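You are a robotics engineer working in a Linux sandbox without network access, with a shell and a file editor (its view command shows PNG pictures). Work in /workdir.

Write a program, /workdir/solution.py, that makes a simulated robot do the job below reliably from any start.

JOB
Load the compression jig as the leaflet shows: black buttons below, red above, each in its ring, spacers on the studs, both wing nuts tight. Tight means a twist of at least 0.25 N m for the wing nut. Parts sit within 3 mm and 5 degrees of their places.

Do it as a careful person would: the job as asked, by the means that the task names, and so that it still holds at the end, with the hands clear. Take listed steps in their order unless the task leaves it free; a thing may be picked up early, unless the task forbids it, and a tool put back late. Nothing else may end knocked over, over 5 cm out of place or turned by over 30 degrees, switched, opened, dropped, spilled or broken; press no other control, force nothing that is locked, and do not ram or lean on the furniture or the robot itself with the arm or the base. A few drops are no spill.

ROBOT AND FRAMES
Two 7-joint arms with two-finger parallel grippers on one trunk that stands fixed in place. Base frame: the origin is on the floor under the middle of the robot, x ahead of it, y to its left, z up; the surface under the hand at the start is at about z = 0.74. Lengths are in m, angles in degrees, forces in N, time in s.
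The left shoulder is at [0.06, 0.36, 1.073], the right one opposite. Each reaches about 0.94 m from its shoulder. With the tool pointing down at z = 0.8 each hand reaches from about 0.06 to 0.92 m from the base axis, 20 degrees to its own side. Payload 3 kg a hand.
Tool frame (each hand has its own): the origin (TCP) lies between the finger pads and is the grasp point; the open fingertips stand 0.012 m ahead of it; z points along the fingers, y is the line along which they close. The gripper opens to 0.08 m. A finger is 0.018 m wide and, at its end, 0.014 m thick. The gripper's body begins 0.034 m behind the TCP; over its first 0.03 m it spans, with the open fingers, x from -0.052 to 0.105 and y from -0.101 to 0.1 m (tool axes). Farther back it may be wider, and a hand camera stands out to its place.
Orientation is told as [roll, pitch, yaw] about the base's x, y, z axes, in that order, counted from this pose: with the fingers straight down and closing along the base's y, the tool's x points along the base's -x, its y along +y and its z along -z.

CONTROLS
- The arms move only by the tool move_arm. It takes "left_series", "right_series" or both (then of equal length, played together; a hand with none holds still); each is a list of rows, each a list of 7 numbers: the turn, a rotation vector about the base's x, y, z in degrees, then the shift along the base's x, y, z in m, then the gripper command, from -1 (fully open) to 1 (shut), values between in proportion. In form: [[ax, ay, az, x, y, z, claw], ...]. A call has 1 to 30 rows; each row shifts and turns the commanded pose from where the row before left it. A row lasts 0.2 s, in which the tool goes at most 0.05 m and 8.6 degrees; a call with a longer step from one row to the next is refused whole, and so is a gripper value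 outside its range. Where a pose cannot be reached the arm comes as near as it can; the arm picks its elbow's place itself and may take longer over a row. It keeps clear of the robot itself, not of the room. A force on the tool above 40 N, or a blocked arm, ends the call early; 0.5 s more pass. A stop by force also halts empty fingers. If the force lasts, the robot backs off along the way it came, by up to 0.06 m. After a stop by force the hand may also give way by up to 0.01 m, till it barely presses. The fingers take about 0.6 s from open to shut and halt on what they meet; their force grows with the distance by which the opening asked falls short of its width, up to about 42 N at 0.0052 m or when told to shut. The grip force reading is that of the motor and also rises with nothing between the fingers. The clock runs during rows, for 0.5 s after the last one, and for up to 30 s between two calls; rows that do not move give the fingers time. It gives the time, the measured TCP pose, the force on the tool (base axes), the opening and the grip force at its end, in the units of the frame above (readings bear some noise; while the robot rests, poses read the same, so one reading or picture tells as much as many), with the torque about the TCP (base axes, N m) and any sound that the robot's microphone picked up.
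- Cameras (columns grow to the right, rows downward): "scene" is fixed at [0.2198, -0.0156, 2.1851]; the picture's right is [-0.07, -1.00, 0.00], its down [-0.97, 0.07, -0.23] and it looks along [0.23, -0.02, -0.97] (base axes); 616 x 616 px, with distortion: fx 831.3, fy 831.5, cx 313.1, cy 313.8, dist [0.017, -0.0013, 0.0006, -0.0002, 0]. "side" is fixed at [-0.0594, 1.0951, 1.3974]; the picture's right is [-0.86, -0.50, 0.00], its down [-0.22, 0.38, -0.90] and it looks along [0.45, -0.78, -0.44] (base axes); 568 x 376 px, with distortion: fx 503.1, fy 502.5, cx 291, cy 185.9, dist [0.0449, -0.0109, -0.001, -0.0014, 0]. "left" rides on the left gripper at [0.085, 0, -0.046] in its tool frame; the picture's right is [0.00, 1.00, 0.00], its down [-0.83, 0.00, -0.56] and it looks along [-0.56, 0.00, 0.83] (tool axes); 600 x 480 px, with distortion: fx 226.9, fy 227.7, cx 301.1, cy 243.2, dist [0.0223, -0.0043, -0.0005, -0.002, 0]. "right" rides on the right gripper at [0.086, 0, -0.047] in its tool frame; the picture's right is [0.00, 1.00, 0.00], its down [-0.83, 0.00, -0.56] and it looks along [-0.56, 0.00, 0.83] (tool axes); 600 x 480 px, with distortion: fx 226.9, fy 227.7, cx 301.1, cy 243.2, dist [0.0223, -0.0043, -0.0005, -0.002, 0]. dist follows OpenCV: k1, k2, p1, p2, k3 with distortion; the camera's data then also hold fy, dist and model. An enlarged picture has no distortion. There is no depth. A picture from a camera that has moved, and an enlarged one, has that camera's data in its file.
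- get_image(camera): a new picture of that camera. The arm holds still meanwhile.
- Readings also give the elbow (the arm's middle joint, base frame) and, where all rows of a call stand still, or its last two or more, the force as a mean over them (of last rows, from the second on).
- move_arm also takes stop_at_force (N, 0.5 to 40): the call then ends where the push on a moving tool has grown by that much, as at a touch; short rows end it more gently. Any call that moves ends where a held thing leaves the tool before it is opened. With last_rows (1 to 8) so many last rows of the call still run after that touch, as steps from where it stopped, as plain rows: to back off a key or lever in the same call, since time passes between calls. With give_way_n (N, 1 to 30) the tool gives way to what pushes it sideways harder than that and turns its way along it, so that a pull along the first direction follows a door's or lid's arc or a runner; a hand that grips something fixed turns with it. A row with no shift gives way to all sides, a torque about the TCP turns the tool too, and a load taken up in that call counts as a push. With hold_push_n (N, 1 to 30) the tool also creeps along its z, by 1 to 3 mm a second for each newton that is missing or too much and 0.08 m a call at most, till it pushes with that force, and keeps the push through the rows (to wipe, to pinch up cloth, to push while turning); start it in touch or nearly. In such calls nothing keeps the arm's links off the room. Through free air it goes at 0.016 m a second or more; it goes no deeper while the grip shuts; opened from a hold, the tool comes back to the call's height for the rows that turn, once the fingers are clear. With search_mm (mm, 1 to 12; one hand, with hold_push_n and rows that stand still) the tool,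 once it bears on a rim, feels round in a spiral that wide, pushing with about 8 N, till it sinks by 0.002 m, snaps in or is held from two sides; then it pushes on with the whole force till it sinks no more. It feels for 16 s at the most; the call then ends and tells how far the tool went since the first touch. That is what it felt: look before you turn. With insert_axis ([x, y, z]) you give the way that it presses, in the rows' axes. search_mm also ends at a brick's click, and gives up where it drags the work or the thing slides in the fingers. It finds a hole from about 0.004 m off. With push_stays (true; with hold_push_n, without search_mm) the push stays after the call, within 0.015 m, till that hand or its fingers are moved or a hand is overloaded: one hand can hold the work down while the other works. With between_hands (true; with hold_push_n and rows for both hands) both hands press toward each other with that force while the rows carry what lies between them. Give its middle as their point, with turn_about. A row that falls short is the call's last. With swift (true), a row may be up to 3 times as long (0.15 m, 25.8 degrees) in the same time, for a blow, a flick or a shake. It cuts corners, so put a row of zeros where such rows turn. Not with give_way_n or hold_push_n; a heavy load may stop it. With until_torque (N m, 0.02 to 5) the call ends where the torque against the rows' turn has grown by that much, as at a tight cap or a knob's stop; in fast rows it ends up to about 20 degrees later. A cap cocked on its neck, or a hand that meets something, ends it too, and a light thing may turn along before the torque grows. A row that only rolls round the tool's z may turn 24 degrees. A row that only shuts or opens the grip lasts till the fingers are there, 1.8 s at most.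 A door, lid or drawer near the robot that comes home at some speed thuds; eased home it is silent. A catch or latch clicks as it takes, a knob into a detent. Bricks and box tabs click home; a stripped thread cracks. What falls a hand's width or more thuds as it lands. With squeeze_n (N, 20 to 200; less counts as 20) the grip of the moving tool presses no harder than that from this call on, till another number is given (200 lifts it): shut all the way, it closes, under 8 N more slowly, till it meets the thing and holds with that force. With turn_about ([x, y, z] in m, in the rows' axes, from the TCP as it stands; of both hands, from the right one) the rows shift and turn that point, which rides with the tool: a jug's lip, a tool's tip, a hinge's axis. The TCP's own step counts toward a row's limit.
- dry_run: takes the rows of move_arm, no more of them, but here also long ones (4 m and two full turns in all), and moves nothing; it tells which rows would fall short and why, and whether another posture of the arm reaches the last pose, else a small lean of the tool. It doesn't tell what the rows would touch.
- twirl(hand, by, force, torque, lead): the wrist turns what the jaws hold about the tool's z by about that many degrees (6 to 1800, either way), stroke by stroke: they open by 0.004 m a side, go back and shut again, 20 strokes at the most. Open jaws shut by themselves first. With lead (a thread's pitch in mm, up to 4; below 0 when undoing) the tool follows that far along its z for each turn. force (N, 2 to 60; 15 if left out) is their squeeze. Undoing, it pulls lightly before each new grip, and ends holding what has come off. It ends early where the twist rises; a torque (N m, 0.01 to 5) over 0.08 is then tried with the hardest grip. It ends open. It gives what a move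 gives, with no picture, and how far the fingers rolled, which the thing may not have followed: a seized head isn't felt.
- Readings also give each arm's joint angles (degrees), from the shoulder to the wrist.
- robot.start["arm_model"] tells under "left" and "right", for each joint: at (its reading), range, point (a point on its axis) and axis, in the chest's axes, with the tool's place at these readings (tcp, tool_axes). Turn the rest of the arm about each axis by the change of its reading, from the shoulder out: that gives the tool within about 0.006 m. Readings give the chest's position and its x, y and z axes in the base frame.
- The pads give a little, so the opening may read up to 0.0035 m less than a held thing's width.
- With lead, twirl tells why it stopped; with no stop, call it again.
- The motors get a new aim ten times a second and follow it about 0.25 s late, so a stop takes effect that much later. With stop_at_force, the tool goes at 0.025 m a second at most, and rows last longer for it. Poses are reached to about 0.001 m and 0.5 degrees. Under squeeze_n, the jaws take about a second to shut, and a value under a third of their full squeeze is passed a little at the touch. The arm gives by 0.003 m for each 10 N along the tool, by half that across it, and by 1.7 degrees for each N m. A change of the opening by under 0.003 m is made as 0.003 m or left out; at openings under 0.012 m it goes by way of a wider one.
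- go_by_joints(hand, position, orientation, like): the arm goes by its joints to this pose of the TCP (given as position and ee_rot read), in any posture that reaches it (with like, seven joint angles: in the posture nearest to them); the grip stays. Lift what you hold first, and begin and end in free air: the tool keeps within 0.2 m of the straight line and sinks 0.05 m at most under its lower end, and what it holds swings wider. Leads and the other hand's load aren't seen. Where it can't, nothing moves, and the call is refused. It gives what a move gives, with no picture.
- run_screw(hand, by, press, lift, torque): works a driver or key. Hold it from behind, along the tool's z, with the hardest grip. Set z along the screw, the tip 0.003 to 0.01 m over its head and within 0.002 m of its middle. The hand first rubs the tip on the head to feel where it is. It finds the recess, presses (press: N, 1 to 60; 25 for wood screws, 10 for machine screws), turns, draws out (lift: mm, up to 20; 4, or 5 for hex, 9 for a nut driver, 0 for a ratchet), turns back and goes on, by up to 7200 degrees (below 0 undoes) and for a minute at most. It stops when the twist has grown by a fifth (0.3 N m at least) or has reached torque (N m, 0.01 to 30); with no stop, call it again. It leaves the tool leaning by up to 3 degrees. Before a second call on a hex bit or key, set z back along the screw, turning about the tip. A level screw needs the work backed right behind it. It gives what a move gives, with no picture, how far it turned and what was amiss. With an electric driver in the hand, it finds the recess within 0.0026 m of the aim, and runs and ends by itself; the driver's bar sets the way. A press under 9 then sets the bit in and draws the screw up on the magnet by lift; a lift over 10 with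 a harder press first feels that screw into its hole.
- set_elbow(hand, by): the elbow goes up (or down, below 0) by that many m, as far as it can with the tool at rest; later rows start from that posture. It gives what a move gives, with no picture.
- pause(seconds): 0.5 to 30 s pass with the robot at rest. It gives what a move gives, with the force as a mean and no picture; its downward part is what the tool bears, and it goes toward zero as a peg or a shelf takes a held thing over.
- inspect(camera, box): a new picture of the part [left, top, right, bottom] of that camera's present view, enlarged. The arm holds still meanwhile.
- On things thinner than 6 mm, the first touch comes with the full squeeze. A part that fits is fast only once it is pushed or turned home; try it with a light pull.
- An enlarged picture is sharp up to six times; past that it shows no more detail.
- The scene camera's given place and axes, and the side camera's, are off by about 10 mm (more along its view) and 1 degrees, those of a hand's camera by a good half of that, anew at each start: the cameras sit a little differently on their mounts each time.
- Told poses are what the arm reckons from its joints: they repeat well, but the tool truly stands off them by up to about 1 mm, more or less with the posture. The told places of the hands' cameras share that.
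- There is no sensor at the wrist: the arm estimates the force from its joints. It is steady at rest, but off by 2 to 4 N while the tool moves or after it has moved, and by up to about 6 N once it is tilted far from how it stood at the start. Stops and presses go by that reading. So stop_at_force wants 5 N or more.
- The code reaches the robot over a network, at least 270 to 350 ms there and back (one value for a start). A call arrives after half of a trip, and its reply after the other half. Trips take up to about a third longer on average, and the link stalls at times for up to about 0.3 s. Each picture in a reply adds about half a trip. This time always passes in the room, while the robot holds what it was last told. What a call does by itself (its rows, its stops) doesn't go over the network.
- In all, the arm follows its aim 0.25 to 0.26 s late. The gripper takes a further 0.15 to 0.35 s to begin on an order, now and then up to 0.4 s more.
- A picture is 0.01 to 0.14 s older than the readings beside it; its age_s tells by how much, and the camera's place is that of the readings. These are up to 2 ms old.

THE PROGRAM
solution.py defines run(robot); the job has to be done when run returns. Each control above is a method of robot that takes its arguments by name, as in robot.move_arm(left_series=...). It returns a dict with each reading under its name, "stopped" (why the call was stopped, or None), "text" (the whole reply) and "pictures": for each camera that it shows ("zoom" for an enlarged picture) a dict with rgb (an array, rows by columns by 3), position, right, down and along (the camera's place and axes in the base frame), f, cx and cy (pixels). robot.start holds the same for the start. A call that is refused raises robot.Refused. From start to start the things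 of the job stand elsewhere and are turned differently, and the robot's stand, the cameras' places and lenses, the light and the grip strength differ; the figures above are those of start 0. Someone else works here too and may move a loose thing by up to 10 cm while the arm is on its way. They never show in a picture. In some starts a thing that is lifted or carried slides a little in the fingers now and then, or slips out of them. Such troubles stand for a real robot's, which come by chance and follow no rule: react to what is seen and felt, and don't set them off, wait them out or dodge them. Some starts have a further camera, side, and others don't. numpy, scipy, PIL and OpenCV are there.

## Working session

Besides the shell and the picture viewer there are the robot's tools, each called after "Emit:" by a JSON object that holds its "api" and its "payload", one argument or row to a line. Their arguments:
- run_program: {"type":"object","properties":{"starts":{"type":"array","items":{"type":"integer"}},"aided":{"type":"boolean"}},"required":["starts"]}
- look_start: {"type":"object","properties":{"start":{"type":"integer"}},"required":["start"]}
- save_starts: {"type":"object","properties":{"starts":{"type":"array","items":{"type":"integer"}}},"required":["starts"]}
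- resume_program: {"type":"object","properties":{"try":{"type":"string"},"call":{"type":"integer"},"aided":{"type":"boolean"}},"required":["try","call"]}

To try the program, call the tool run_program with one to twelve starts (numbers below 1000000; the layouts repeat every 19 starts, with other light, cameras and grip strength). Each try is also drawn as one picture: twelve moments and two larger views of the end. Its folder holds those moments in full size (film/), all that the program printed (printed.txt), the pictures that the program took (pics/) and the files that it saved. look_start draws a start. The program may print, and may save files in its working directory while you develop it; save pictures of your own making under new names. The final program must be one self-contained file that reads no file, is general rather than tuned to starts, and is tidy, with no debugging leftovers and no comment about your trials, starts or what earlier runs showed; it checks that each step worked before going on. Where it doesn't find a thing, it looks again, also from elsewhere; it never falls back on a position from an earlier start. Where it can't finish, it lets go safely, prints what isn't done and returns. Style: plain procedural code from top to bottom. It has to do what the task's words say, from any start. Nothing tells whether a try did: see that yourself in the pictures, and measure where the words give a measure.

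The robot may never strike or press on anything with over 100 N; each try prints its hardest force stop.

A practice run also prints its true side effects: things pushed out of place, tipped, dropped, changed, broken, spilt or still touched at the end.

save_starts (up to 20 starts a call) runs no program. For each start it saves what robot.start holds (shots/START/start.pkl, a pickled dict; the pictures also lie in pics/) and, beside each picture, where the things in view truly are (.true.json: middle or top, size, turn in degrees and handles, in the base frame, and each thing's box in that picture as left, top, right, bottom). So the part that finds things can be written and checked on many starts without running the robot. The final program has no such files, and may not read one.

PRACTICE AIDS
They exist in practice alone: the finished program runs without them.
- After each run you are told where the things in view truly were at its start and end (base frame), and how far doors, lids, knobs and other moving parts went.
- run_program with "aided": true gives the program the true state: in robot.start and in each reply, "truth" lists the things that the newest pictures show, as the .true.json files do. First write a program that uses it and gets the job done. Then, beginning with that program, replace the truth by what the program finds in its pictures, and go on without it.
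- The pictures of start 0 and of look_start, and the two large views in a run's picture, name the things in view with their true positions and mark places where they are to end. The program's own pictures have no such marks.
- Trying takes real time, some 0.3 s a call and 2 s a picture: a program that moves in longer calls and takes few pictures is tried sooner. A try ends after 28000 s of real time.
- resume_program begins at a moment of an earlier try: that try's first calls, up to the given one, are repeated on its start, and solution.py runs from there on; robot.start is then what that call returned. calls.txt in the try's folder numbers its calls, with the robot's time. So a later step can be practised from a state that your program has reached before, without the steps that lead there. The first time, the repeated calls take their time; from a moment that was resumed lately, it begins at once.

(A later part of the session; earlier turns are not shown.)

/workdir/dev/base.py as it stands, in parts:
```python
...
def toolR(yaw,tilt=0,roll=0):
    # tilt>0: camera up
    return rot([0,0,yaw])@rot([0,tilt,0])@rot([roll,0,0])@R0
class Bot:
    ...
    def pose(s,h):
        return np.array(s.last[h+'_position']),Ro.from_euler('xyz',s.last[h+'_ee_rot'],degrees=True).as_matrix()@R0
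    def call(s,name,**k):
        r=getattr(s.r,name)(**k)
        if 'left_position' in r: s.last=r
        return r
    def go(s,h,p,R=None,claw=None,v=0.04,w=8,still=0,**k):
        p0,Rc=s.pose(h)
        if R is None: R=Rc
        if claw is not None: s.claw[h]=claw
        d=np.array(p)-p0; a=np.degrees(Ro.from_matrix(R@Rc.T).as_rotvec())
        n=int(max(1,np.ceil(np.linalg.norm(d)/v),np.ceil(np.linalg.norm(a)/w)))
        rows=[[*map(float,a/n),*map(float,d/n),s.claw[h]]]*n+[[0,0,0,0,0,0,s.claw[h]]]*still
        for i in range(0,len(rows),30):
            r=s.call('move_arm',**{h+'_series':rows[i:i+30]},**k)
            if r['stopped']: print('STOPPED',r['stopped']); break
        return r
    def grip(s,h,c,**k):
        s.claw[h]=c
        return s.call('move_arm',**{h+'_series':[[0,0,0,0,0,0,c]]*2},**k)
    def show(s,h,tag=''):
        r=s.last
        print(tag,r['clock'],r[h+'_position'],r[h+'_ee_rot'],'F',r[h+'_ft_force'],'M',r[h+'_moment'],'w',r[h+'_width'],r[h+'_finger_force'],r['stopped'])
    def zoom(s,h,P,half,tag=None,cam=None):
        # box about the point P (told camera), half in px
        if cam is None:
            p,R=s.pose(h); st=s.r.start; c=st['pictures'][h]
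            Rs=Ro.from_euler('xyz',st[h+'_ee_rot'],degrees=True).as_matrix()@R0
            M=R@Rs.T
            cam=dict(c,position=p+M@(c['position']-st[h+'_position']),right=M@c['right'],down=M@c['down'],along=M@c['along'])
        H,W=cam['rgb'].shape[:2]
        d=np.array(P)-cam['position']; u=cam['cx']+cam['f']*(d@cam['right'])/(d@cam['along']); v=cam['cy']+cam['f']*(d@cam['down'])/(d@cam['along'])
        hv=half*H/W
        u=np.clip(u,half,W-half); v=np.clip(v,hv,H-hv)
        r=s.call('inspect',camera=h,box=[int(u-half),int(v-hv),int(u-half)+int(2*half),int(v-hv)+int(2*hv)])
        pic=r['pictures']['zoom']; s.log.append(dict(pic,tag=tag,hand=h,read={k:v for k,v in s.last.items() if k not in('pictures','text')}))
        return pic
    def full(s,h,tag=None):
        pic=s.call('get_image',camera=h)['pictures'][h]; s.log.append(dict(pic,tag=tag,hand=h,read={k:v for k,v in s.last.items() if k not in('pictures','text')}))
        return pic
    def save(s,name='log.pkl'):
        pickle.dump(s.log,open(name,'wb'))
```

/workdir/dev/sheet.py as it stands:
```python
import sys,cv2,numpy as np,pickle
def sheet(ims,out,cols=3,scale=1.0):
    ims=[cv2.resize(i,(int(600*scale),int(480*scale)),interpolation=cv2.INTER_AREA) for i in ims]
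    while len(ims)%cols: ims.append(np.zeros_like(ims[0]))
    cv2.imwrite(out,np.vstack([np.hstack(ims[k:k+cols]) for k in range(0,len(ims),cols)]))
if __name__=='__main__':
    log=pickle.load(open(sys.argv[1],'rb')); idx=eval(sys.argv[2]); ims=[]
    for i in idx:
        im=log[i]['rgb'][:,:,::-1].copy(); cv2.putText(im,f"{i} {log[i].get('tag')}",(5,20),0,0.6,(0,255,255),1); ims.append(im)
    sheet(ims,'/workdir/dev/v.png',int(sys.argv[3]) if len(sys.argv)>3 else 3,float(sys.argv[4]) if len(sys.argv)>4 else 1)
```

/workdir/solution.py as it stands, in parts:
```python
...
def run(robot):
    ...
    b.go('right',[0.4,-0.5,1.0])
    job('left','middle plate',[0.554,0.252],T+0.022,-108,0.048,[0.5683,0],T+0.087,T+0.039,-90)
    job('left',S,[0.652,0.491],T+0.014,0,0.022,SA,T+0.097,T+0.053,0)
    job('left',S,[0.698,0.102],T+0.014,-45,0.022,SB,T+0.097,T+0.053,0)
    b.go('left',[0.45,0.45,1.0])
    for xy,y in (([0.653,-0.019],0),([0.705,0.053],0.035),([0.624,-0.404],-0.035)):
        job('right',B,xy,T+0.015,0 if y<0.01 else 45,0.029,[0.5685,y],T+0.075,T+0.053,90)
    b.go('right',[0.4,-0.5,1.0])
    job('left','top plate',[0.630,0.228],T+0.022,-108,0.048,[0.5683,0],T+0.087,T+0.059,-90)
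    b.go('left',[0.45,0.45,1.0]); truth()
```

```bash
cd /workdir
cat > dev/e4.py <<'E'
def run(robot):
    b=Bot(robot); T=0.74
    if 'left_position' not in b.last: b.call('pause',seconds=0.5)
    st0=pickle.load(open('/workdir/shots/0/start.pkl','rb'))
    def cl(w): return 1-w/0.04
    def truth(cam='side'):
        r=b.call('get_image',camera=cam)
        print('      ',[(t['name'][:3],t['centre'],t['yaw'],t['tilt']) for t in r['truth'] if t['name'] in('wing nut','top plate','compression jig')])
    def zoom(h,tag):
        b.log.append(dict(b.call('inspect',camera=h,box=[240,270,370,374])['pictures']['zoom'],tag=tag))
    h='right'
    def put(xy,yaw,w,z,S,yaw2):
        R=toolR(yaw)
        b.go(h,[*xy,0.86],R,cl(w+0.016)); b.go(h,[*xy,T+z],R,v=0.02,still=1); b.grip(h,1); b.show(h,'grip')
        b.go(h,[*xy,0.86],R); zoom(h,'held'); R=toolR(yaw2)
        b.go(h,[*S,0.86],R); b.go(h,[*S,T+0.073+z+0.008],R,still=2);  b.go(h,[*S,T+0.073+z+0.008],R,still=2); b.show(h,'hover'); zoom(h,'hover')
        b.go(h,[*S,T+0.06+z],R,v=0.002,still=2,stop_at_force=8); b.show(h,'touch'); zoom(h,'touch'); truth()
    put([0.481,-0.205],-50,0.018,0.014,[0.5688,-0.0665],130)
    for i in range(4):
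        r=b.call('move_arm',right_series=[[0,0,-18,0,0,0,1]]*10,hold_push_n=6); b.show(h,'turn'); print('   ',r['text'].split('right_elbow')[1][25:].replace('\n',' | ')[:300])
        b.grip(h,cl(0.052)); truth(); zoom(h,'open')
        b.call('move_arm',right_series=[[0,0,22.5,0,0,0,cl(0.052)]]*8); b.grip(h,1); b.show(h,'regrip')
    b.grip(h,cl(0.052)); b.go(h,b.pose(h)[0]+[0,0,0.06]); truth()
    put([0.655,-0.102],-40,0.042,0.018,[0.5688,0.0665],90)
    r=b.call('twirl',hand=h,by=720,force=15,torque=0.3,lead=1.25); print(r['text']); truth(); zoom(h,'twirl')
    b.save()
E
cat dev/base.py dev/e4.py > solution.py
```

```text
(no output)
```

Emit:
{"api": "resume_program", "payload": {
  "try": "006_start0",
  "call": 127,
  "aided": true
}}

```text
start 0: the program ran to its end; ended at 386 s after 55 calls; force stops 0; side effects: none; picture: runs/007_start0/film.png
truly, at the start (base frame, m): compression jig middle [0.568, 0.0, 0.776], turned -90.0 degrees; spacer ring middle [0.652, 0.491, 0.745], turned -90.0 degrees; spacer ring middle [0.471, 0.454, 0.745], turned 112.0 degrees; rubber button middle [0.476, -0.139, 0.746], turned 69.0 degrees; rubber button middle [0.443, 0.035, 0.746], turned 162.0 degrees; rubber button middle [0.564, -0.408, 0.746], turned -111.0 degrees; middle plate middle [0.554, 0.252, 0.758], turned -108.0 degrees; spacer ring middle [0.436, 0.317, 0.745], turned -177.0 degrees; spacer ring middle [0.698, 0.102, 0.745], turned -150.0 degrees; rubber button middle [0.705, 0.053, 0.746], turned 174.0 degrees; rubber button middle [0.624, -0.404, 0.746], turned 157.0 degrees; rubber button middle [0.653, -0.019, 0.746], turned 79.0 degrees; top plate middle [0.63, 0.228, 0.758], turned -108.0 degrees; wing nut middle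 [0.481, -0.205, 0.75], turned -50.0 degrees; wing nut middle [0.655, -0.102, 0.75], turned 50.0 degrees; plate rest middle [0.592, 0.24, 0.747], turned -108.0 degrees
truly, at the end (base frame, m): compression jig middle [0.568, 0.0, 0.776], turned -90.0 degrees; spacer ring middle [0.569, 0.067, 0.783], turned -90.0 degrees; spacer ring middle [0.568, -0.067, 0.763], turned 110.0 degrees; rubber button middle [0.568, 0.035, 0.764], turned 162.0 degrees; middle plate middle [0.569, 0.0, 0.774], turned -90.0 degrees; spacer ring middle [0.568, 0.067, 0.763], turned -177.0 degrees; spacer ring middle [0.569, -0.067, 0.783], turned -107.0 degrees; rubber button middle [0.57, 0.036, 0.785], turned -141.0 degrees; rubber button middle [0.568, 0.0, 0.785], turned 169.0 degrees; top plate middle [0.569, 0.001, 0.795], turned -90.0 degrees; wing nut middle [0.511, -0.078, 0.75], turned -137.0 degrees; wing nut middle [0.555, 0.045, 0.806], turned -48.0 degrees; plate rest middle [0.592, 0.24, 0.747], turned -108.0 degrees; leaflet middle [0.907, -0.086, 0.873], turned -94.0 degrees
0.0 32.4 None
    ] | right joints allow a turn about the tool's z of: [0.0, -360.0] | chest position: [0.0, -0.0001, 1.0731] | chest axes: [[1.0, 0.0, 0.0], [0.0, 1.0, 0.0], [0.0, 0.0, 1.0]]
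       [('com', [0.568, 0.0, 0.776], -90.0, 0), ('top', [0.569, 0.0, 0.795], -90.0, 0), ('win', [0.511, -0.078, 0.75], -137.0, 0), ('win', [0.655, -0.102, 0.75], 50.0, 0)]
regrip 333.3 [0.5104, -0.076, 0.8102] [-1.0, 1.9, 45.4] F [-0.4, 1.7, 0.3] M [0.01, -0.22, 0.01] w 0.0 32.2 None
       [('com', [0.568, 0.0, 0.776], -90.0, 0), ('top', [0.569, 0.001, 0.795], -90.0, 0), ('win', [0.511, -0.078, 0.75], -137.0, 0), ('win', [0.655, -0.102, 0.75], 50.0, 0)]
grip 344.4 [0.6551, -0.1022, 0.7581] [0.3, -0.2, -40.0] F [0.7, -1.6, 1.4] M [0.22, 0.03, 0.0] w 0.0404 42.1 None
hover 353.8 [0.5693, 0.0668, 0.8396] [0.1, 0.0, 90.1] F [-2.4, 1.4, -0.2] M [0.02, -0.34, 0.08] w 0.0404 42.1 None
STOPPED stopped in row 7 (right hand): the force on the tool changed by as much as was asked; the commanded pose now lies on the row's line, as far along as the tool got
touch 356.6 [0.5686, 0.0666, 0.8312] [-0.4, 0.1, 90.1] F [-0.3, -1.0, 2.8] M [0.19, -0.07, 0.07] w 0.0404 41.5 stopped in row 7 (right hand): the force on the tool changed by as much as was asked; the commanded pose now lies on the row's line, as far along as the tool got
       [('com', [0.568, 0.0, 0.776], -90.0, 0), ('top', [0.569, 0.001, 0.795], -90.0, 0), ('win', [0.511, -0.078, 0.75], -137.0, 0), ('win', [0.569, 0.068, 0.823], -180.0, 5)]
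clock: 384.2
left_position: [0.4498, 0.4501, 0.9996]
left_ee_rot: [0.3, -0.1, -90.0]
left_ft_force: [-0.6, -0.5, -0.3]
left_mean force: [-0.61, -0.5, -0.23]
left_moment: [0.09, -0.07, 0.0]
left_width: 0.0598
left_finger_force: 0.1
left_joint angles: [33.3, -28.7, -46.5, 150.5, -25.8, 52.7, -83.3]
left_elbow: [0.008, 0.466, 1.3781]
right_position: [0.5676, 0.0669, 0.8282]
right_ee_rot: [-0.5, -0.2, 90.1]
right_ft_force: [0.2, 1.2, 0.4]
right_mean force: [0.27, 1.18, 0.37]
right_moment: [0.1, -0.16, 0.15]
right_width: 0.0
right_finger_force: 32.8
right_joint angles: [73.7, 46.5, -38.2, 99.1, 37.3, 47.2, -71.9]
right_elbow: [0.186, -0.1118, 1.2441]
chest position: [0.0, -0.0001, 1.0731]
chest axes: [[1.0, 0.0, 0.0], [0.0, 1.0, 0.0], [0.0, 0.0, 1.0]]
fingers rolled: 180.0
strokes: 2
stopped: the grip shut on nothing
       [('com', [0.568, 0.0, 0.776], -90.0, 0), ('top', [0.569, 0.001, 0.795], -90.0, 0), ('win', [0.511, -0.078, 0.75], -137.0, 0), ('win', [0.555, 0.045, 0.806], -48.0, 130)]
```

```bash
cd /workdir; head -22 runs/007_start0/printed.txt | sed 's/stopped in row.*as was asked.*/STOPF/; s/| chest.*//' | cut -c1-230;  python3 dev/sheet.py runs/007_start0/log.pkl "[0,1,2,3,7,8,9,10]" 4 0.7
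```

```text
grip 271.2 [0.4809, -0.2049, 0.7543] [0.0, -0.2, -50.0] F [-1.0, -0.3, 1.0] M [0.25, -0.27, 0.01] w 0.017 42.1 None
hover 279.3 [0.5247, -0.1347, 0.8604] [0.1, 0.4, -140.9] F [-0.5, -0.1, 1.0] M [0.03, -0.06, 0.01] w 0.0169 41.5 None
touch 291.5 [0.5117, -0.0764, 0.86] [-0.9, 1.8, -134.8] F [-0.3, -1.3, -0.2] M [0.42, -0.19, 0.0] w 0.0169 41.7 None
       [('com', [0.568, 0.0, 0.776], -90.0, 0), ('top', [0.569, 0.0, 0.795], -90.0, 0), ('win', [0.512, -0.076, 0.856], -135.0, 2), ('win', [0.655, -0.102, 0.75], 50.0, 0)]
turn 293.9 [0.5117, -0.0764, 0.86] [-0.9, 1.7, -134.8] F [-0.3, -1.2, -0.2] M [0.41, -0.19, 0.0] w 0.0169 41.6 None
    ] | right hand out of reach, approached as far as the arm can: row 1 (row 1: joint 7 at its end (1 is at the shoulder); short by 0.0 m and 18.0 degrees) | right joints allow a turn about the tool's z of: [0.0, -330.0] 
       [('com', [0.568, 0.0, 0.776], -90.0, 0), ('top', [0.569, 0.0, 0.795], -90.0, 0), ('win', [0.511, -0.078, 0.75], -137.0, 0), ('win', [0.655, -0.102, 0.75], 50.0, 0)]
regrip 301.3 [0.5119, -0.076, 0.8601] [-0.9, 2.0, 45.3] F [-1.7, -1.1, 0.9] M [0.19, -0.25, 0.0] w 0.0 32.1 None
turn 304.4 [0.5108, -0.0768, 0.8425] [-1.0, 1.9, -135.1] F [-2.3, 0.6, 1.1] M [0.21, -0.32, 0.22] w 0.0 32.2 None
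    ] | right joints allow a turn about the tool's z of: [0.0, -330.0] 
       [('com', [0.568, 0.0, 0.776], -90.0, 0), ('top', [0.569, 0.0, 0.795], -90.0, 0), ('win', [0.511, -0.078, 0.75], -137.0, 0), ('win', [0.655, -0.102, 0.75], 50.0, 0)]
regrip 312.3 [0.5111, -0.0761, 0.8426] [-0.9, 2.0, 45.3] F [-0.6, 0.4, -1.5] M [0.18, 0.02, 0.18] w 0.0 31.9 None
turn 315.4 [0.5111, -0.0757, 0.8268] [-0.9, 2.0, -134.9] F [-1.5, -0.1, 1.0] M [0.24, -0.11, 0.13] w 0.0 31.2 None
    2] | right joints allow a turn about the tool's z of: [0.0, -360.0] 
       [('com', [0.568, 0.0, 0.776], -90.0, 0), ('top', [0.569, 0.0, 0.795], -90.0, 0), ('win', [0.511, -0.078, 0.75], -137.0, 0), ('win', [0.655, -0.102, 0.75], 50.0, 0)]
regrip 322.8 [0.5111, -0.0764, 0.8267] [-0.8, 2.1, 45.4] F [-1.8, 0.0, 0.0] M [0.16, -0.21, 0.03] w 0.0 32.5 None
turn 325.9 [0.5106, -0.0762, 0.8102] [-1.0, 2.1, -134.9] F [0.4, 0.1, 0.2] M [0.3, -0.04, 0.08] w 0.0 32.4 None
    ] | right joints allow a turn about the tool's z of: [0.0, -360.0] 
       [('com', [0.568, 0.0, 0.776], -90.0, 0), ('top', [0.569, 0.0, 0.795], -90.0, 0), ('win', [0.511, -0.078, 0.75], -137.0, 0), ('win', [0.655, -0.102, 0.75], 50.0, 0)]
regrip 333.3 [0.5104, -0.076, 0.8102] [-1.0, 1.9, 45.4] F [-0.4, 1.7, 0.3] M [0.01, -0.22, 0.01] w 0.0 32.2 None
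       [('com', [0.568, 0.0, 0.776], -90.0, 0), ('top', [0.569, 0.001, 0.795], -90.0, 0), ('win', [0.511, -0.078, 0.75], -137.0, 0), ('win', [0.655, -0.102, 0.75], 50.0, 0)]
grip 344.4 [0.6551, -0.1022, 0.7581] [0.3, -0.2, -40.0] F [0.7, -1.6, 1.4] M [0.22, 0.03, 0.0] w 0.0404 42.1 None
```

View /workdir/dev/v.png

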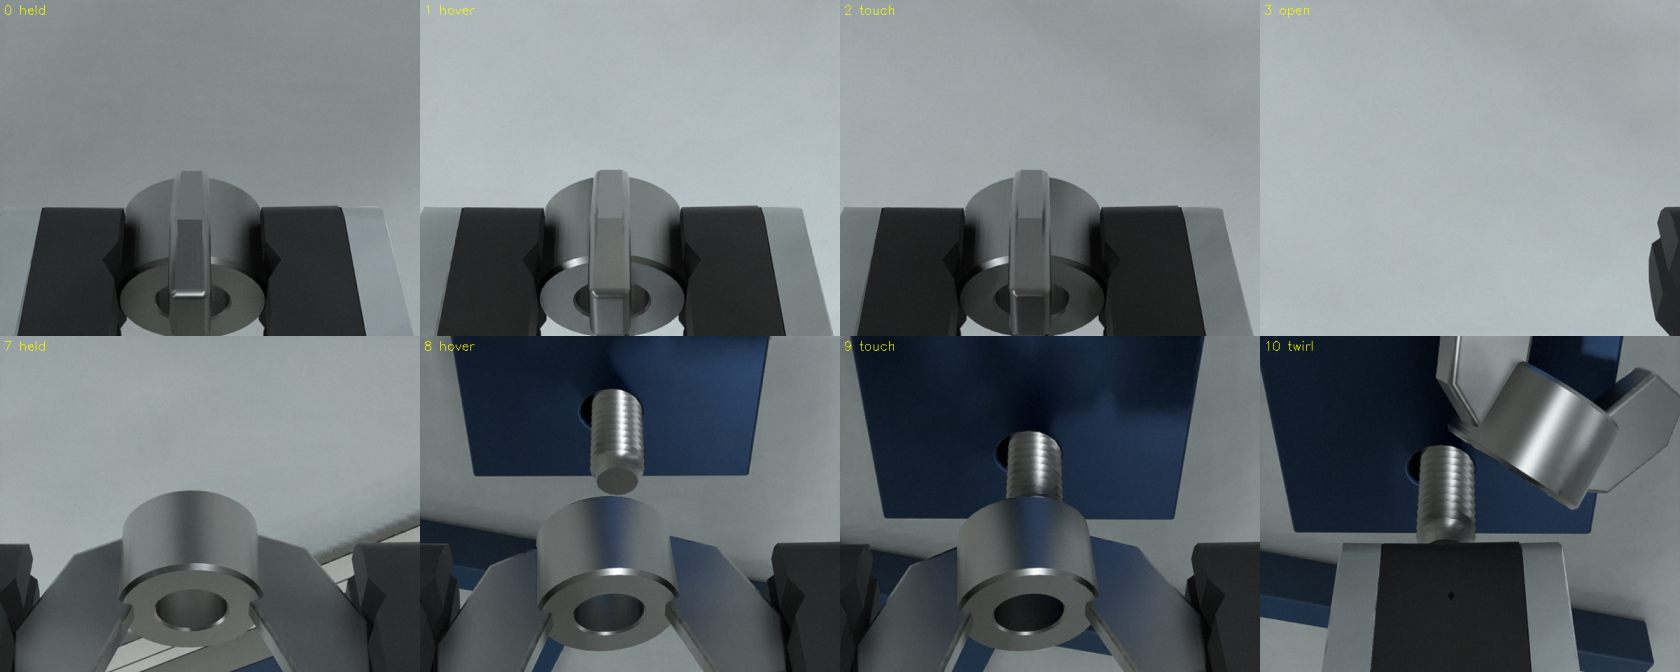

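```bash
cd /workdir
cat > dev/e4.py <<'E'
def run(robot):
    b=Bot(robot); T=0.74
    if 'left_position' not in b.last: b.call('pause',seconds=0.5)
    def cl(w): return 1-w/0.04
    def truth(cam='side'):
        r=b.call('get_image',camera=cam)
        print('      ',[(t['name'][:3],t['centre'],t['yaw'],t['tilt']) for t in r['truth'] if t['name'] in('wing nut','top plate','compression jig')])
    def zoom(h,tag):
        b.log.append(dict(b.call('inspect',camera=h,box=[240,270,370,374])['pictures']['zoom'],tag=tag))
    h='right'
    def put(xy,yaw,w,z,S,yaw2):
        R=toolR(yaw)
        b.go(h,[*xy,0.86],R,cl(w+0.016)); b.go(h,[*xy,T+z],R,v=0.02,still=1); b.grip(h,1); b.show(h,'grip')
        b.go(h,[*xy,0.86],R); b.go(h,[*xy,0.86],toolR((yaw+yaw2)/2)); R=toolR(yaw2)
        b.go(h,[*S,0.86],R); b.go(h,[*S,T+0.073+z+0.012],R,still=2);  b.go(h,[*S,T+0.073+z+0.012],R,still=2); b.show(h,'hover'); zoom(h,'hover')
        b.go(h,[*S,T+0.06+z],R,v=0.002,still=2,stop_at_force=8); b.show(h,'touch'); zoom(h,'touch'); truth()
    put([0.481,-0.205],-50,0.018,0.014,[0.5685,-0.0665],150)
    for i in range(4):
        r=b.call('move_arm',right_series=[[0,0,-18,0,0,0,1]]*10,hold_push_n=6); b.show(h,'turn'); print('   ',r['text'].split('right_elbow')[1][25:].replace('\n',' | ')[:300])
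        b.grip(h,cl(0.052)); truth(); zoom(h,'open')
        b.call('move_arm',right_series=[[0,0,22.5,0,0,0,cl(0.052)]]*8); b.grip(h,1); b.show(h,'regrip')
    b.grip(h,cl(0.052)); b.go(h,b.pose(h)[0]+[0,0,0.06]); truth()
    put([0.655,-0.102],50,0.018,0.014,[0.5685,0.0665],150)
    r=b.call('move_arm',right_series=[[0,0,-18,0,0,0,1]]*10,hold_push_n=6); b.show(h,'turn'); truth()
    r=b.call('twirl',hand=h,by=720,force=15,torque=0.3,lead=1.25); print(r['text'].split('chest axes')[1]); b.show(h); truth(); zoom(h,'twirl')
    b.save()
E
cat dev/base.py dev/e4.py > solution.py
```

```text
(no output)
```

Emit:
{"api": "resume_program", "payload": {
  "try": "006_start0",
  "call": 127,
  "aided": true
}}

```text
start 0: the program ran to its end; ended at 409 s after 56 calls; force stops 0; side effects: none; picture: runs/008_start0/film.png
truly, at the start (base frame, m): compression jig middle [0.568, 0.0, 0.776], turned -90.0 degrees; spacer ring middle [0.652, 0.491, 0.745], turned -90.0 degrees; spacer ring middle [0.471, 0.454, 0.745], turned 112.0 degrees; rubber button middle [0.476, -0.139, 0.746], turned 69.0 degrees; rubber button middle [0.443, 0.035, 0.746], turned 162.0 degrees; rubber button middle [0.564, -0.408, 0.746], turned -111.0 degrees; middle plate middle [0.554, 0.252, 0.758], turned -108.0 degrees; spacer ring middle [0.436, 0.317, 0.745], turned -177.0 degrees; spacer ring middle [0.698, 0.102, 0.745], turned -150.0 degrees; rubber button middle [0.705, 0.053, 0.746], turned 174.0 degrees; rubber button middle [0.624, -0.404, 0.746], turned 157.0 degrees; rubber button middle [0.653, -0.019, 0.746], turned 79.0 degrees; top plate middle [0.63, 0.228, 0.758], turned -108.0 degrees; wing nut middle [0.481, -0.205, 0.75], turned -50.0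 degrees; wing nut middle [0.655, -0.102, 0.75], turned 50.0 degrees; plate rest middle [0.592, 0.24, 0.747], turned -108.0 degrees
truly, at the end (base frame, m): compression jig middle [0.532, 0.04, 0.776], turned -104.0 degrees; spacer ring middle [0.548, 0.104, 0.783], turned -104.0 degrees; rubber button middle [0.533, 0.04, 0.764], turned 56.0 degrees; rubber button middle [0.541, 0.074, 0.764], turned 149.0 degrees; rubber button middle [0.524, 0.004, 0.764], turned -125.0 degrees; middle plate middle [0.533, 0.041, 0.774], turned -104.0 degrees; spacer ring middle [0.548, 0.105, 0.763], turned 169.0 degrees; spacer ring middle [0.516, -0.025, 0.783], turned -123.0 degrees; rubber button middle [0.542, 0.075, 0.785], turned -154.0 degrees; rubber button middle [0.525, 0.007, 0.785], turned -127.0 degrees; rubber button middle [0.531, 0.04, 0.785], turned 156.0 degrees; top plate middle [0.532, 0.04, 0.795], turned -104.0 degrees; wing nut middle [0.516, -0.025, 0.814], turned -54.0 degrees; wing nut middle [0.525, 0.088, 0.809], turned 42.0 degrees; plate rest middle [0.592, 0.24, 0.747], turned -108.0 degrees; leaflet middle [0.907, -0.086, 0.873], turned -94.0 degrees
('win', [0.655, -0.102, 0.75], 50.0, 0)]
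regrip 321.8 [0.5718, -0.0684, 0.8099] [0.1, 0.0, 150.1] F [4.5, -4.8, 0.5] M [0.14, -0.33, 0.06] w 0.0 32.6 None
turn 325.1 [0.5686, -0.0674, 0.8092] [0.0, 0.0, -30.0] F [0.4, -1.9, 5.1] M [0.09, 0.07, -0.01] w 0.0 32.4 None
    ] | right joints allow a turn about the tool's z of: [90.0, -310.0] | chest position: [-0.0001, -0.0002, 1.0731] | chest axes: [[1.0, 0.0001, 0.0001], [-0.0001, 1.0, 0.0001], [-0.0001, -0.0001, 1.0]]
       [('com', [0.55, 0.015, 0.776], -98.0, 0), ('top', [0.55, 0.016, 0.795], -98.0, 0), ('win', [0.541, -0.051, 0.815], 17.0, 0), ('win', [0.655, -0.102, 0.75], 50.0, 0)]
regrip 333.9 [0.5683, -0.0655, 0.8076] [0.0, -0.2, 149.9] F [0.3, 0.1, 1.3] M [0.1, 0.01, 0.12] w 0.0 31.0 None
       [('com', [0.532, 0.012, 0.776], -111.0, 0), ('top', [0.531, 0.012, 0.795], -111.0, 0), ('win', [0.508, -0.05, 0.814], -61.0, 0), ('win', [0.655, -0.102, 0.75], 50.0, 0)]
grip 345.5 [0.6553, -0.1021, 0.7537] [0.0, -0.1, 50.4] F [-0.8, 0.8, 0.7] M [0.11, -0.23, 0.19] w 0.017 42.5 None
hover 354.6 [0.5689, 0.0669, 0.8392] [0.1, 0.1, 150.2] F [-2.8, 0.9, 1.1] M [0.2, -0.23, 0.18] w 0.017 41.8 None
STOPPED stopped in row 12 (right hand): the force on the tool changed by as much as was asked; the commanded pose now lies on the row's line, as far along as the tool got
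touch 358.5 [0.5699, 0.0671, 0.8234] [0.0, 0.1, 150.2] F [-0.3, -0.5, 1.0] M [0.14, -0.11, 0.15] w 0.017 41.6 stopped in row 12 (right hand): the force on the tool changed by as much as was asked; the commanded pose now lies on the row's line, as far along as the tool got
       [('com', [0.532, 0.012, 0.776], -111.0, 0), ('top', [0.531, 0.012, 0.795], -111.0, 0), ('win', [0.508, -0.05, 0.814], -61.0, 0), ('win', [0.569, 0.066, 0.82], 150.0, 1)]
turn 362.8 [0.5655, 0.0709, 0.8124] [-0.2, -0.1, -29.9] F [-7.1, 6.4, 2.7] M [0.17, -0.19, 0.19] w 0.017 42.0 None
       [('com', [0.55, 0.024, 0.776], -121.0, 0), ('top', [0.549, 0.024, 0.795], -121.0, 0), ('win', [0.515, -0.033, 0.814], -72.0, 0), ('win', [0.565, 0.07, 0.809], -30.0, 1)]
: [[1.0, 0.0, 0.0], [0.0, 1.0, 0.0], [0.0, 0.0, 1.0]]
fingers rolled: 60.0
strokes: 1
stopped: the grip shut on nothing
 407.7 [0.5606, 0.0623, 0.8117] [-0.2, 1.1, 154.4] F [-1.9, -1.1, 0.4] M [0.25, -0.28, 0.23] w 0.0003 0.1 the grip shut on nothing
       [('com', [0.532, 0.04, 0.776], -104.0, 0), ('top', [0.532, 0.04, 0.795], -104.0, 0), ('win', [0.516, -0.025, 0.814], -54.0, 0), ('win', [0.525, 0.088, 0.809], 42.0, 0)]
```

```bash
cd /workdir; head -20 runs/008_start0/printed.txt | sed 's/stopped in row.*as was asked.*/STOPF/; s/| chest.*//' | cut -c1-230;  python3 dev/sheet.py runs/008_start0/log.pkl "[0,1,2,3]" 4 0.7
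```

```text
grip 271.4 [0.4815, -0.205, 0.7536] [0.1, -0.1, -50.1] F [-0.9, 0.0, 0.6] M [0.25, -0.26, -0.02] w 0.017 41.8 None
hover 283.0 [0.5683, -0.066, 0.8391] [-0.1, 0.1, 150.1] F [-0.9, -1.5, -0.9] M [0.21, -0.06, 0.07] w 0.017 41.9 None
STOPPED STOPF
touch 286.9 [0.5681, -0.066, 0.8192] [0.1, -0.2, 149.7] F [-0.3, -0.8, 1.1] M [0.09, -0.24, 0.2] w 0.017 42.0 STOPF
       [('com', [0.568, 0.0, 0.776], -90.0, 0), ('top', [0.569, 0.0, 0.795], -90.0, 0), ('win', [0.568, -0.067, 0.816], 150.0, 0), ('win', [0.655, -0.102, 0.75], 50.0, 0)]
turn 291.3 [0.5694, -0.0668, 0.8185] [0.1, -0.4, -30.4] F [-1.1, -3.7, 8.4] M [-0.08, 0.11, 0.29] w 0.017 41.7 None
     | right joints allow a turn about the tool's z of: [90.0, -310.0] 
       [('com', [0.568, 0.0, 0.776], -90.0, 0), ('top', [0.569, 0.0, 0.795], -90.0, 0), ('win', [0.568, -0.067, 0.816], -29.0, 0), ('win', [0.655, -0.102, 0.75], 50.0, 0)]
regrip 299.2 [0.5686, -0.0662, 0.8155] [0.1, -0.2, 149.7] F [-2.5, -2.0, -0.4] M [0.07, -0.04, 0.02] w 0.0172 41.3 None
turn 302.3 [0.5692, -0.0667, 0.8152] [0.2, -0.2, -30.1] F [-1.0, -3.3, 2.8] M [0.12, -0.24, 0.15] w 0.0172 41.4 None
    7] | right joints allow a turn about the tool's z of: [90.0, -310.0] 
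       [('com', [0.568, 0.0, 0.776], -90.0, 0), ('top', [0.569, 0.0, 0.795], -90.0, 0), ('win', [0.568, -0.067, 0.815], 151.0, 0), ('win', [0.655, -0.102, 0.75], 50.0, 0)]
regrip 310.0 [0.5686, -0.0664, 0.8126] [0.1, -0.4, 149.6] F [-2.1, -0.5, 1.3] M [0.16, -0.25, 0.01] w 0.0172 42.1 None
turn 313.3 [0.5691, -0.0665, 0.8117] [0.1, -0.2, -30.5] F [0.8, -3.3, 3.5] M [0.04, -0.09, 0.16] w 0.0172 42.3 None
    9] | right joints allow a turn about the tool's z of: [90.0, -310.0] 
       [('com', [0.568, 0.0, 0.776], -90.0, 0), ('top', [0.569, 0.0, 0.795], -90.0, 0), ('win', [0.568, -0.067, 0.814], -28.0, 0), ('win', [0.655, -0.102, 0.75], 50.0, 0)]
regrip 321.8 [0.5718, -0.0684, 0.8099] [0.1, 0.0, 150.1] F [4.5, -4.8, 0.5] M [0.14, -0.33, 0.06] w 0.0 32.6 None
turn 325.1 [0.5686, -0.0674, 0.8092] [0.0, 0.0, -30.0] F [0.4, -1.9, 5.1] M [0.09, 0.07, -0.01] w 0.0 32.4 None
    ] | right joints allow a turn about the tool's z of: [90.0, -310.0] 
       [('com', [0.55, 0.015, 0.776], -98.0, 0), ('top', [0.55, 0.016, 0.795], -98.0, 0), ('win', [0.541, -0.051, 0.815], 17.0, 0), ('win', [0.655, -0.102, 0.75], 50.0, 0)]
```

View /workdir/dev/v.png

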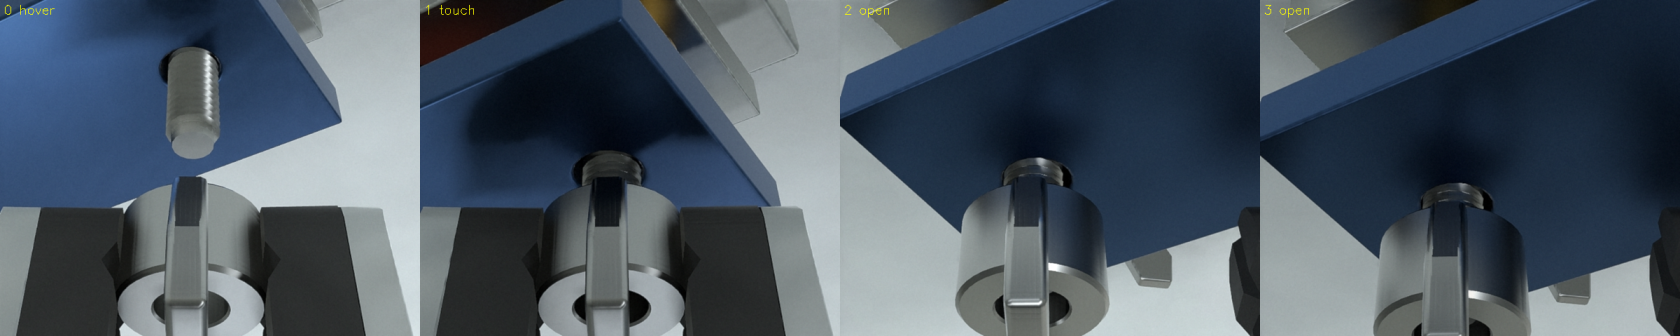

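```bash
cd /workdir
cat > dev/e4.py <<'E'
def run(robot):
    b=Bot(robot); T=0.74
    if 'left_position' not in b.last: b.call('pause',seconds=0.5)
    def cl(w): return 1-w/0.04
    def truth(cam='side'):
        r=b.call('get_image',camera=cam)
        print('      ',[(t['name'][:3],t['centre'],t['yaw'],t['tilt']) for t in r['truth'] if t['name'] in('wing nut','top plate','compression jig','middle plate')])
    def zoom(h,tag):
        b.log.append(dict(b.call('inspect',camera=h,box=[200,200,400,360])['pictures']['zoom'],tag=tag))
    h='right'
    def put(xy,yaw,w,z,S,yaw2):
        R=toolR(yaw)
        b.go(h,[*xy,0.86],R,cl(w+0.016)); b.go(h,[*xy,T+z],R,v=0.02,still=1); b.grip(h,1); b.show(h,'grip')
        b.go(h,[*xy,0.86],R); b.go(h,[*xy,0.86],toolR((yaw+yaw2)/2)); R=toolR(yaw2)
        b.go(h,[*S,0.86],R); b.go(h,[*S,T+0.073+z+0.005],R,still=2);  b.go(h,[*S,T+0.073+z+0.005],R,still=2); b.show(h,'hover')
        b.go(h,[*S,T+0.06+z],R,v=0.002,still=2,stop_at_force=8); b.show(h,'touch'); truth()
    def strokes(n,tq=0.4,first=False):
        for i in range(n):
            r=b.call('move_arm',right_series=[[0,0,0,0,0,0,1]]+[[0,0,-22.5,0,0,-0.000625/8,1]]*8+[[0,0,0,0,0,0,1]]*2,until_torque=tq); b.show(h,'turn')
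            if r['stopped']: return True
            b.call('move_arm',right_series=[[0,0,0,0,0,0,cl(0.052)]]+[[0,0,22.5,0,0,0,cl(0.052)]]*8)
            if i%4==3: truth()
    A,B=[0.5685,-0.0665],[0.5683,0.0665]
    put([0.481,-0.205],-50,0.018,0.014,A,150)
    strokes(10); zoom(h,'A'); zA=b.pose(h)[0][2]
    b.claw[h]=cl(0.052); b.go(h,b.pose(h)[0]+[0,0,0.06]); truth()
    put([0.655,-0.102],50,0.018,0.014,B,150)
    strokes(16); zoom(h,'B'); zB=b.pose(h)[0][2]
    b.claw[h]=cl(0.052); b.go(h,b.pose(h)[0]+[0,0,0.06]); truth()
    b.go(h,[*A,0.86],toolR(150)); b.go(h,[*A,zA],toolR(150),v=0.02,still=2); b.go(h,[*A,zA],toolR(150),v=0.02,still=2)
    strokes(6); zoom(h,'A'); truth()
    b.save()
E
cat dev/base.py dev/e4.py > solution.py
```

```text
(no output)
```

Emit:
{"api": "resume_program", "payload": {
  "try": "006_start0",
  "call": 127,
  "aided": true
}}

```text
start 0: the program ran to its end; ended at 503 s after 86 calls; force stops 0; side effects: cs top is still touched; cs nut0 is still touched; picture: runs/009_start0/film.png
truly, at the start (base frame, m): compression jig middle [0.568, 0.0, 0.776], turned -90.0 degrees; spacer ring middle [0.652, 0.491, 0.745], turned -90.0 degrees; spacer ring middle [0.471, 0.454, 0.745], turned 112.0 degrees; rubber button middle [0.476, -0.139, 0.746], turned 69.0 degrees; rubber button middle [0.443, 0.035, 0.746], turned 162.0 degrees; rubber button middle [0.564, -0.408, 0.746], turned -111.0 degrees; middle plate middle [0.554, 0.252, 0.758], turned -108.0 degrees; spacer ring middle [0.436, 0.317, 0.745], turned -177.0 degrees; spacer ring middle [0.698, 0.102, 0.745], turned -150.0 degrees; rubber button middle [0.705, 0.053, 0.746], turned 174.0 degrees; rubber button middle [0.624, -0.404, 0.746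], turned 157.0 degrees; rubber button middle [0.653, -0.019, 0.746], turned 79.0 degrees; top plate middle [0.63, 0.228, 0.758], turned -108.0 degrees; wing nut middle [0.481, -0.205, 0.75], turned -50.0 degrees; wing nut middle [0.655, -0.102, 0.75], turned 50.0 degrees; plate rest middle [0.592, 0.24, 0.747], turned -108.0 degrees
truly, at the end (base frame, m): compression jig middle [0.557, 0.001, 0.776], turned -97.0 degrees; spacer ring middle [0.565, 0.067, 0.783], turned -96.0 degrees; rubber button middle [0.553, -0.035, 0.764], turned -118.0 degrees; middle plate middle [0.558, 0.002, 0.774], turned -96.0 degrees; spacer ring middle [0.565, 0.067, 0.763], turned 175.0 degrees; spacer ring middle [0.55, -0.065, 0.783], turned -109.0 degrees; rubber button middle [0.563, 0.037, 0.784], turned -148.0 degrees; rubber button middle [0.553, -0.033, 0.785], turned -120.0 degrees; rubber button middle [0.557, 0.001, 0.784], turned 163.0 degrees; top plate middle [0.558, 0.002, 0.794], turned -96.0 degrees; wing nut middle [0.549, -0.065, 0.809], turned -27.0 degrees; wing nut middle [0.565, 0.068, 0.809], turned -155.0 degrees; plate rest middle [0.592, 0.24, 0.747], turned -108.0 degrees; leaflet middle [0.907, -0.086, 0.873], turned -94.0 degrees
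0), ('win', [0.567, 0.066, 0.815], 149.0, 0)]
turn 413.7 [0.5672, 0.0672, 0.8231] [-0.1, 0.2, -30.3] F [-5.4, 0.8, 1.1] M [0.51, 0.01, 0.24] w 0.0166 42.0 None
turn 421.1 [0.5671, 0.0673, 0.8223] [0.2, 0.3, -30.2] F [-4.7, 2.4, 1.4] M [0.2, 0.04, 0.17] w 0.0166 41.8 None
turn 428.6 [0.5679, 0.0669, 0.8217] [0.1, 0.1, -30.4] F [-4.6, 0.3, 0.4] M [0.16, -0.12, 0.13] w 0.0166 41.8 None
turn 436.6 [0.5669, 0.0673, 0.8206] [0.1, 0.3, -30.0] F [-6.5, 0.6, 1.0] M [0.3, -0.17, 0.11] w 0.0166 42.0 None
       [('com', [0.568, -0.001, 0.776], -90.0, 0), ('mid', [0.568, -0.001, 0.774], -90.0, 0), ('top', [0.568, 0.0, 0.795], -90.0, 0), ('win', [0.568, -0.068, 0.81], 152.0, 0), ('win', [0.568, 0.066, 0.812], 147.0, 0)]
turn 444.3 [0.5676, 0.0671, 0.8196] [0.1, 0.3, -30.2] F [-3.1, 2.2, 0.9] M [0.1, 0.05, 0.18] w 0.0166 42.0 None
turn 451.7 [0.567, 0.0673, 0.8191] [0.1, 0.1, -30.3] F [-4.5, 2.8, 0.4] M [0.03, 0.01, 0.03] w 0.0166 41.8 None
turn 458.9 [0.5674, 0.0672, 0.8184] [0.0, 0.2, -30.4] F [-3.5, 1.9, 0.3] M [0.3, -0.14, -0.12] w 0.0166 41.9 None
turn 466.0 [0.5673, 0.0672, 0.8169] [0.0, 0.3, -30.5] F [-3.6, 0.3, -1.4] M [0.4, -0.01, 0.16] w 0.0166 41.7 None
       [('com', [0.568, -0.001, 0.776], -90.0, 0), ('mid', [0.568, -0.001, 0.774], -90.0, 0), ('top', [0.568, -0.001, 0.795], -90.0, 0), ('win', [0.568, -0.068, 0.81], 152.0, 0), ('win', [0.568, 0.066, 0.81], 147.0, 0)]
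turn 473.5 [0.5674, 0.067, 0.817] [0.1, 0.4, -30.2] F [-3.4, 2.8, -0.3] M [0.08, -0.05, -0.09] w 0.0166 42.0 None
turn 480.2 [0.5685, 0.0664, 0.8161] [-0.2, -0.1, -25.7] F [-1.1, -0.8, 0.6] M [0.03, -0.17, 0.36] w 0.0163 42.2 stopped in row 11 (right hand): the torque grew by the amount asked; the commanded pose is now the measured one
       [('com', [0.567, 0.0, 0.776], -90.0, 0), ('mid', [0.568, 0.001, 0.774], -89.0, 1), ('top', [0.567, 0.001, 0.795], -89.0, 1), ('win', [0.567, -0.067, 0.81], 153.0, 0), ('win', [0.567, 0.067, 0.808], -175.0, 0)]
turn 495.8 [0.5681, -0.0664, 0.8116] [0.1, -0.4, -30.1] F [-2.0, 1.7, 4.3] M [0.11, -0.16, 0.07] w 0.016 42.4 None
turn 501.7 [0.5695, -0.0752, 0.8117] [0.4, -0.1, 146.4] F [-3.4, -2.8, 1.4] M [0.18, 0.23, 0.4] w 0.0038 42.1 stopped in row 2 (right hand): the torque grew by the amount asked; the commanded pose is now the measured one
       [('com', [0.557, 0.001, 0.776], -97.0, 0), ('mid', [0.558, 0.002, 0.774], -96.0, 0), ('top', [0.558, 0.002, 0.794], -96.0, 0), ('win', [0.549, -0.065, 0.809], -27.0, 0), ('win', [0.565, 0.068, 0.809], -155.0, 0)]
```

```bash
cd /workdir; head -26 runs/009_start0/printed.txt | sed 's/stopped in row.*as was asked.*/STOPF/; s/| chest.*//' | cut -c1-260;  python3 dev/sheet.py runs/009_start0/log.pkl "[0,1,2]" 3 0.8
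```

```text
grip 271.0 [0.481, -0.2045, 0.7537] [0.3, 0.0, -49.7] F [-0.7, -1.4, 0.3] M [0.19, -0.14, 0.02] w 0.017 42.1 None
hover 282.6 [0.5682, -0.0665, 0.832] [-0.2, 0.3, 150.0] F [0.7, 0.4, 0.0] M [0.06, -0.07, 0.1] w 0.017 41.9 None
STOPPED STOPF
touch 285.2 [0.5683, -0.0663, 0.8194] [0.1, -0.2, 150.0] F [0.1, -0.9, 0.7] M [0.27, -0.13, 0.12] w 0.017 41.7 STOPF
       [('com', [0.568, 0.0, 0.776], -90.0, 0), ('mid', [0.569, 0.0, 0.774], -90.0, 0), ('top', [0.569, 0.0, 0.795], -90.0, 0), ('win', [0.568, -0.067, 0.816], 149.0, 0), ('win', [0.655, -0.102, 0.75], 50.0, 0)]
turn 288.9 [0.5688, -0.0666, 0.8188] [0.1, -0.3, -29.9] F [1.1, -0.9, 1.4] M [0.18, -0.32, 0.16] w 0.017 42.6 None
turn 296.0 [0.5684, -0.0666, 0.818] [0.2, -0.1, -30.2] F [-1.1, -0.5, 0.1] M [0.44, -0.15, -0.07] w 0.017 41.9 None
turn 304.1 [0.5688, -0.0669, 0.8174] [0.3, 0.0, -30.1] F [-1.7, 1.0, -0.3] M [-0.08, -0.22, 0.09] w 0.017 42.0 None
turn 311.0 [0.5684, -0.0666, 0.8166] [0.3, -0.2, -30.2] F [-1.4, 1.2, -0.3] M [-0.04, -0.04, 0.22] w 0.017 41.6 None
       [('com', [0.568, 0.0, 0.776], -90.0, 0), ('mid', [0.569, 0.0, 0.774], -90.0, 0), ('top', [0.569, 0.0, 0.795], -90.0, 0), ('win', [0.568, -0.067, 0.814], 150.0, 0), ('win', [0.655, -0.102, 0.75], 50.0, 0)]
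turn 318.6 [0.5682, -0.0669, 0.8158] [0.3, -0.2, -30.2] F [-0.7, 0.0, -1.3] M [0.16, 0.01, -0.08] w 0.017 41.8 None
turn 325.9 [0.5686, -0.067, 0.8145] [0.3, -0.1, -30.2] F [-2.8, 1.0, 0.3] M [0.04, -0.17, 0.22] w 0.017 41.9 None
turn 333.0 [0.5679, -0.0667, 0.8138] [0.3, -0.1, -30.1] F [-0.2, 0.7, 0.2] M [-0.15, -0.16, -0.13] w 0.017 42.1 None
turn 341.1 [0.5684, -0.0667, 0.8134] [0.2, 0.1, -30.2] F [-1.0, 0.5, -1.1] M [0.17, -0.25, -0.03] w 0.017 41.9 None
       [('com', [0.568, -0.001, 0.776], -90.0, 0), ('mid', [0.569, 0.0, 0.774], -90.0, 0), ('top', [0.569, 0.0, 0.795], -90.0, 0), ('win', [0.568, -0.068, 0.811], 151.0, 0), ('win', [0.655, -0.102, 0.75], 50.0, 0)]
turn 348.9 [0.5685, -0.0671, 0.8127] [0.2, -0.2, -30.2] F [0.1, -0.3, -1.5] M [0.1, 0.05, 0.11] w 0.017 42.0 None
turn 356.2 [0.5684, -0.0668, 0.8115] [0.3, -0.2, -30.1] F [-1.8, 0.1, 1.0] M [0.08, -0.27, 0.03] w 0.017 42.2 None
       [('com', [0.568, -0.001, 0.776], -90.0, 0), ('mid', [0.569, 0.0, 0.774], -90.0, 0), ('top', [0.568, 0.0, 0.795], -90.0, 0), ('win', [0.568, -0.068, 0.81], 151.0, 0), ('win', [0.655, -0.102, 0.75], 50.0, 0)]
grip 369.2 [0.6556, -0.1005, 0.7605] [1.7, -0.4, 50.4] F [-2.5, -2.0, 12.4] M [0.92, 0.67, 0.22] w 0.0166 42.1 None
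hover 378.3 [0.5685, 0.0661, 0.8324] [0.1, -0.1, 150.1] F [-1.1, 0.5, -1.3] M [0.31, -0.25, 0.22] w 0.0166 42.1 None
STOPPED STOPF
touch 380.2 [0.5678, 0.0673, 0.8267] [0.1, -0.2, 150.1] F [-1.6, -1.3, 0.9] M [0.5, -0.25, 0.09] w 0.0165 42.4 STOPF
       [('com', [0.568, -0.001, 0.776], -90.0, 0), ('mid', [0.569, 0.0, 0.774], -90.0, 0), ('top', [0.568, 0.0, 0.795], -90.0, 0), ('win', [0.568, -0.068, 0.81], 151.0, 0), ('win', [0.568, 0.066, 0.817], 149.0, 0)]
turn 383.8 [0.5692, 0.0666, 0.8265] [0.1, -0.2, -30.1] F [1.9, 4.1, 0.1] M [0.17, -0.2, -0.03] w 0.0165 42.4 None
turn 391.4 [0.5679, 0.0672, 0.8256] [0.2, 0.2, -30.5] F [-4.3, 0.4, 4.5] M [0.28, 0.01, 0.13] w 0.0165 42.1 None
turn 399.3 [0.568, 0.0666, 0.8246] [0.1, 0.3, -30.3] F [-4.5, -1.5, 0.6] M [0.25, -0.25, 0.0] w 0.0165 41.6 None
```

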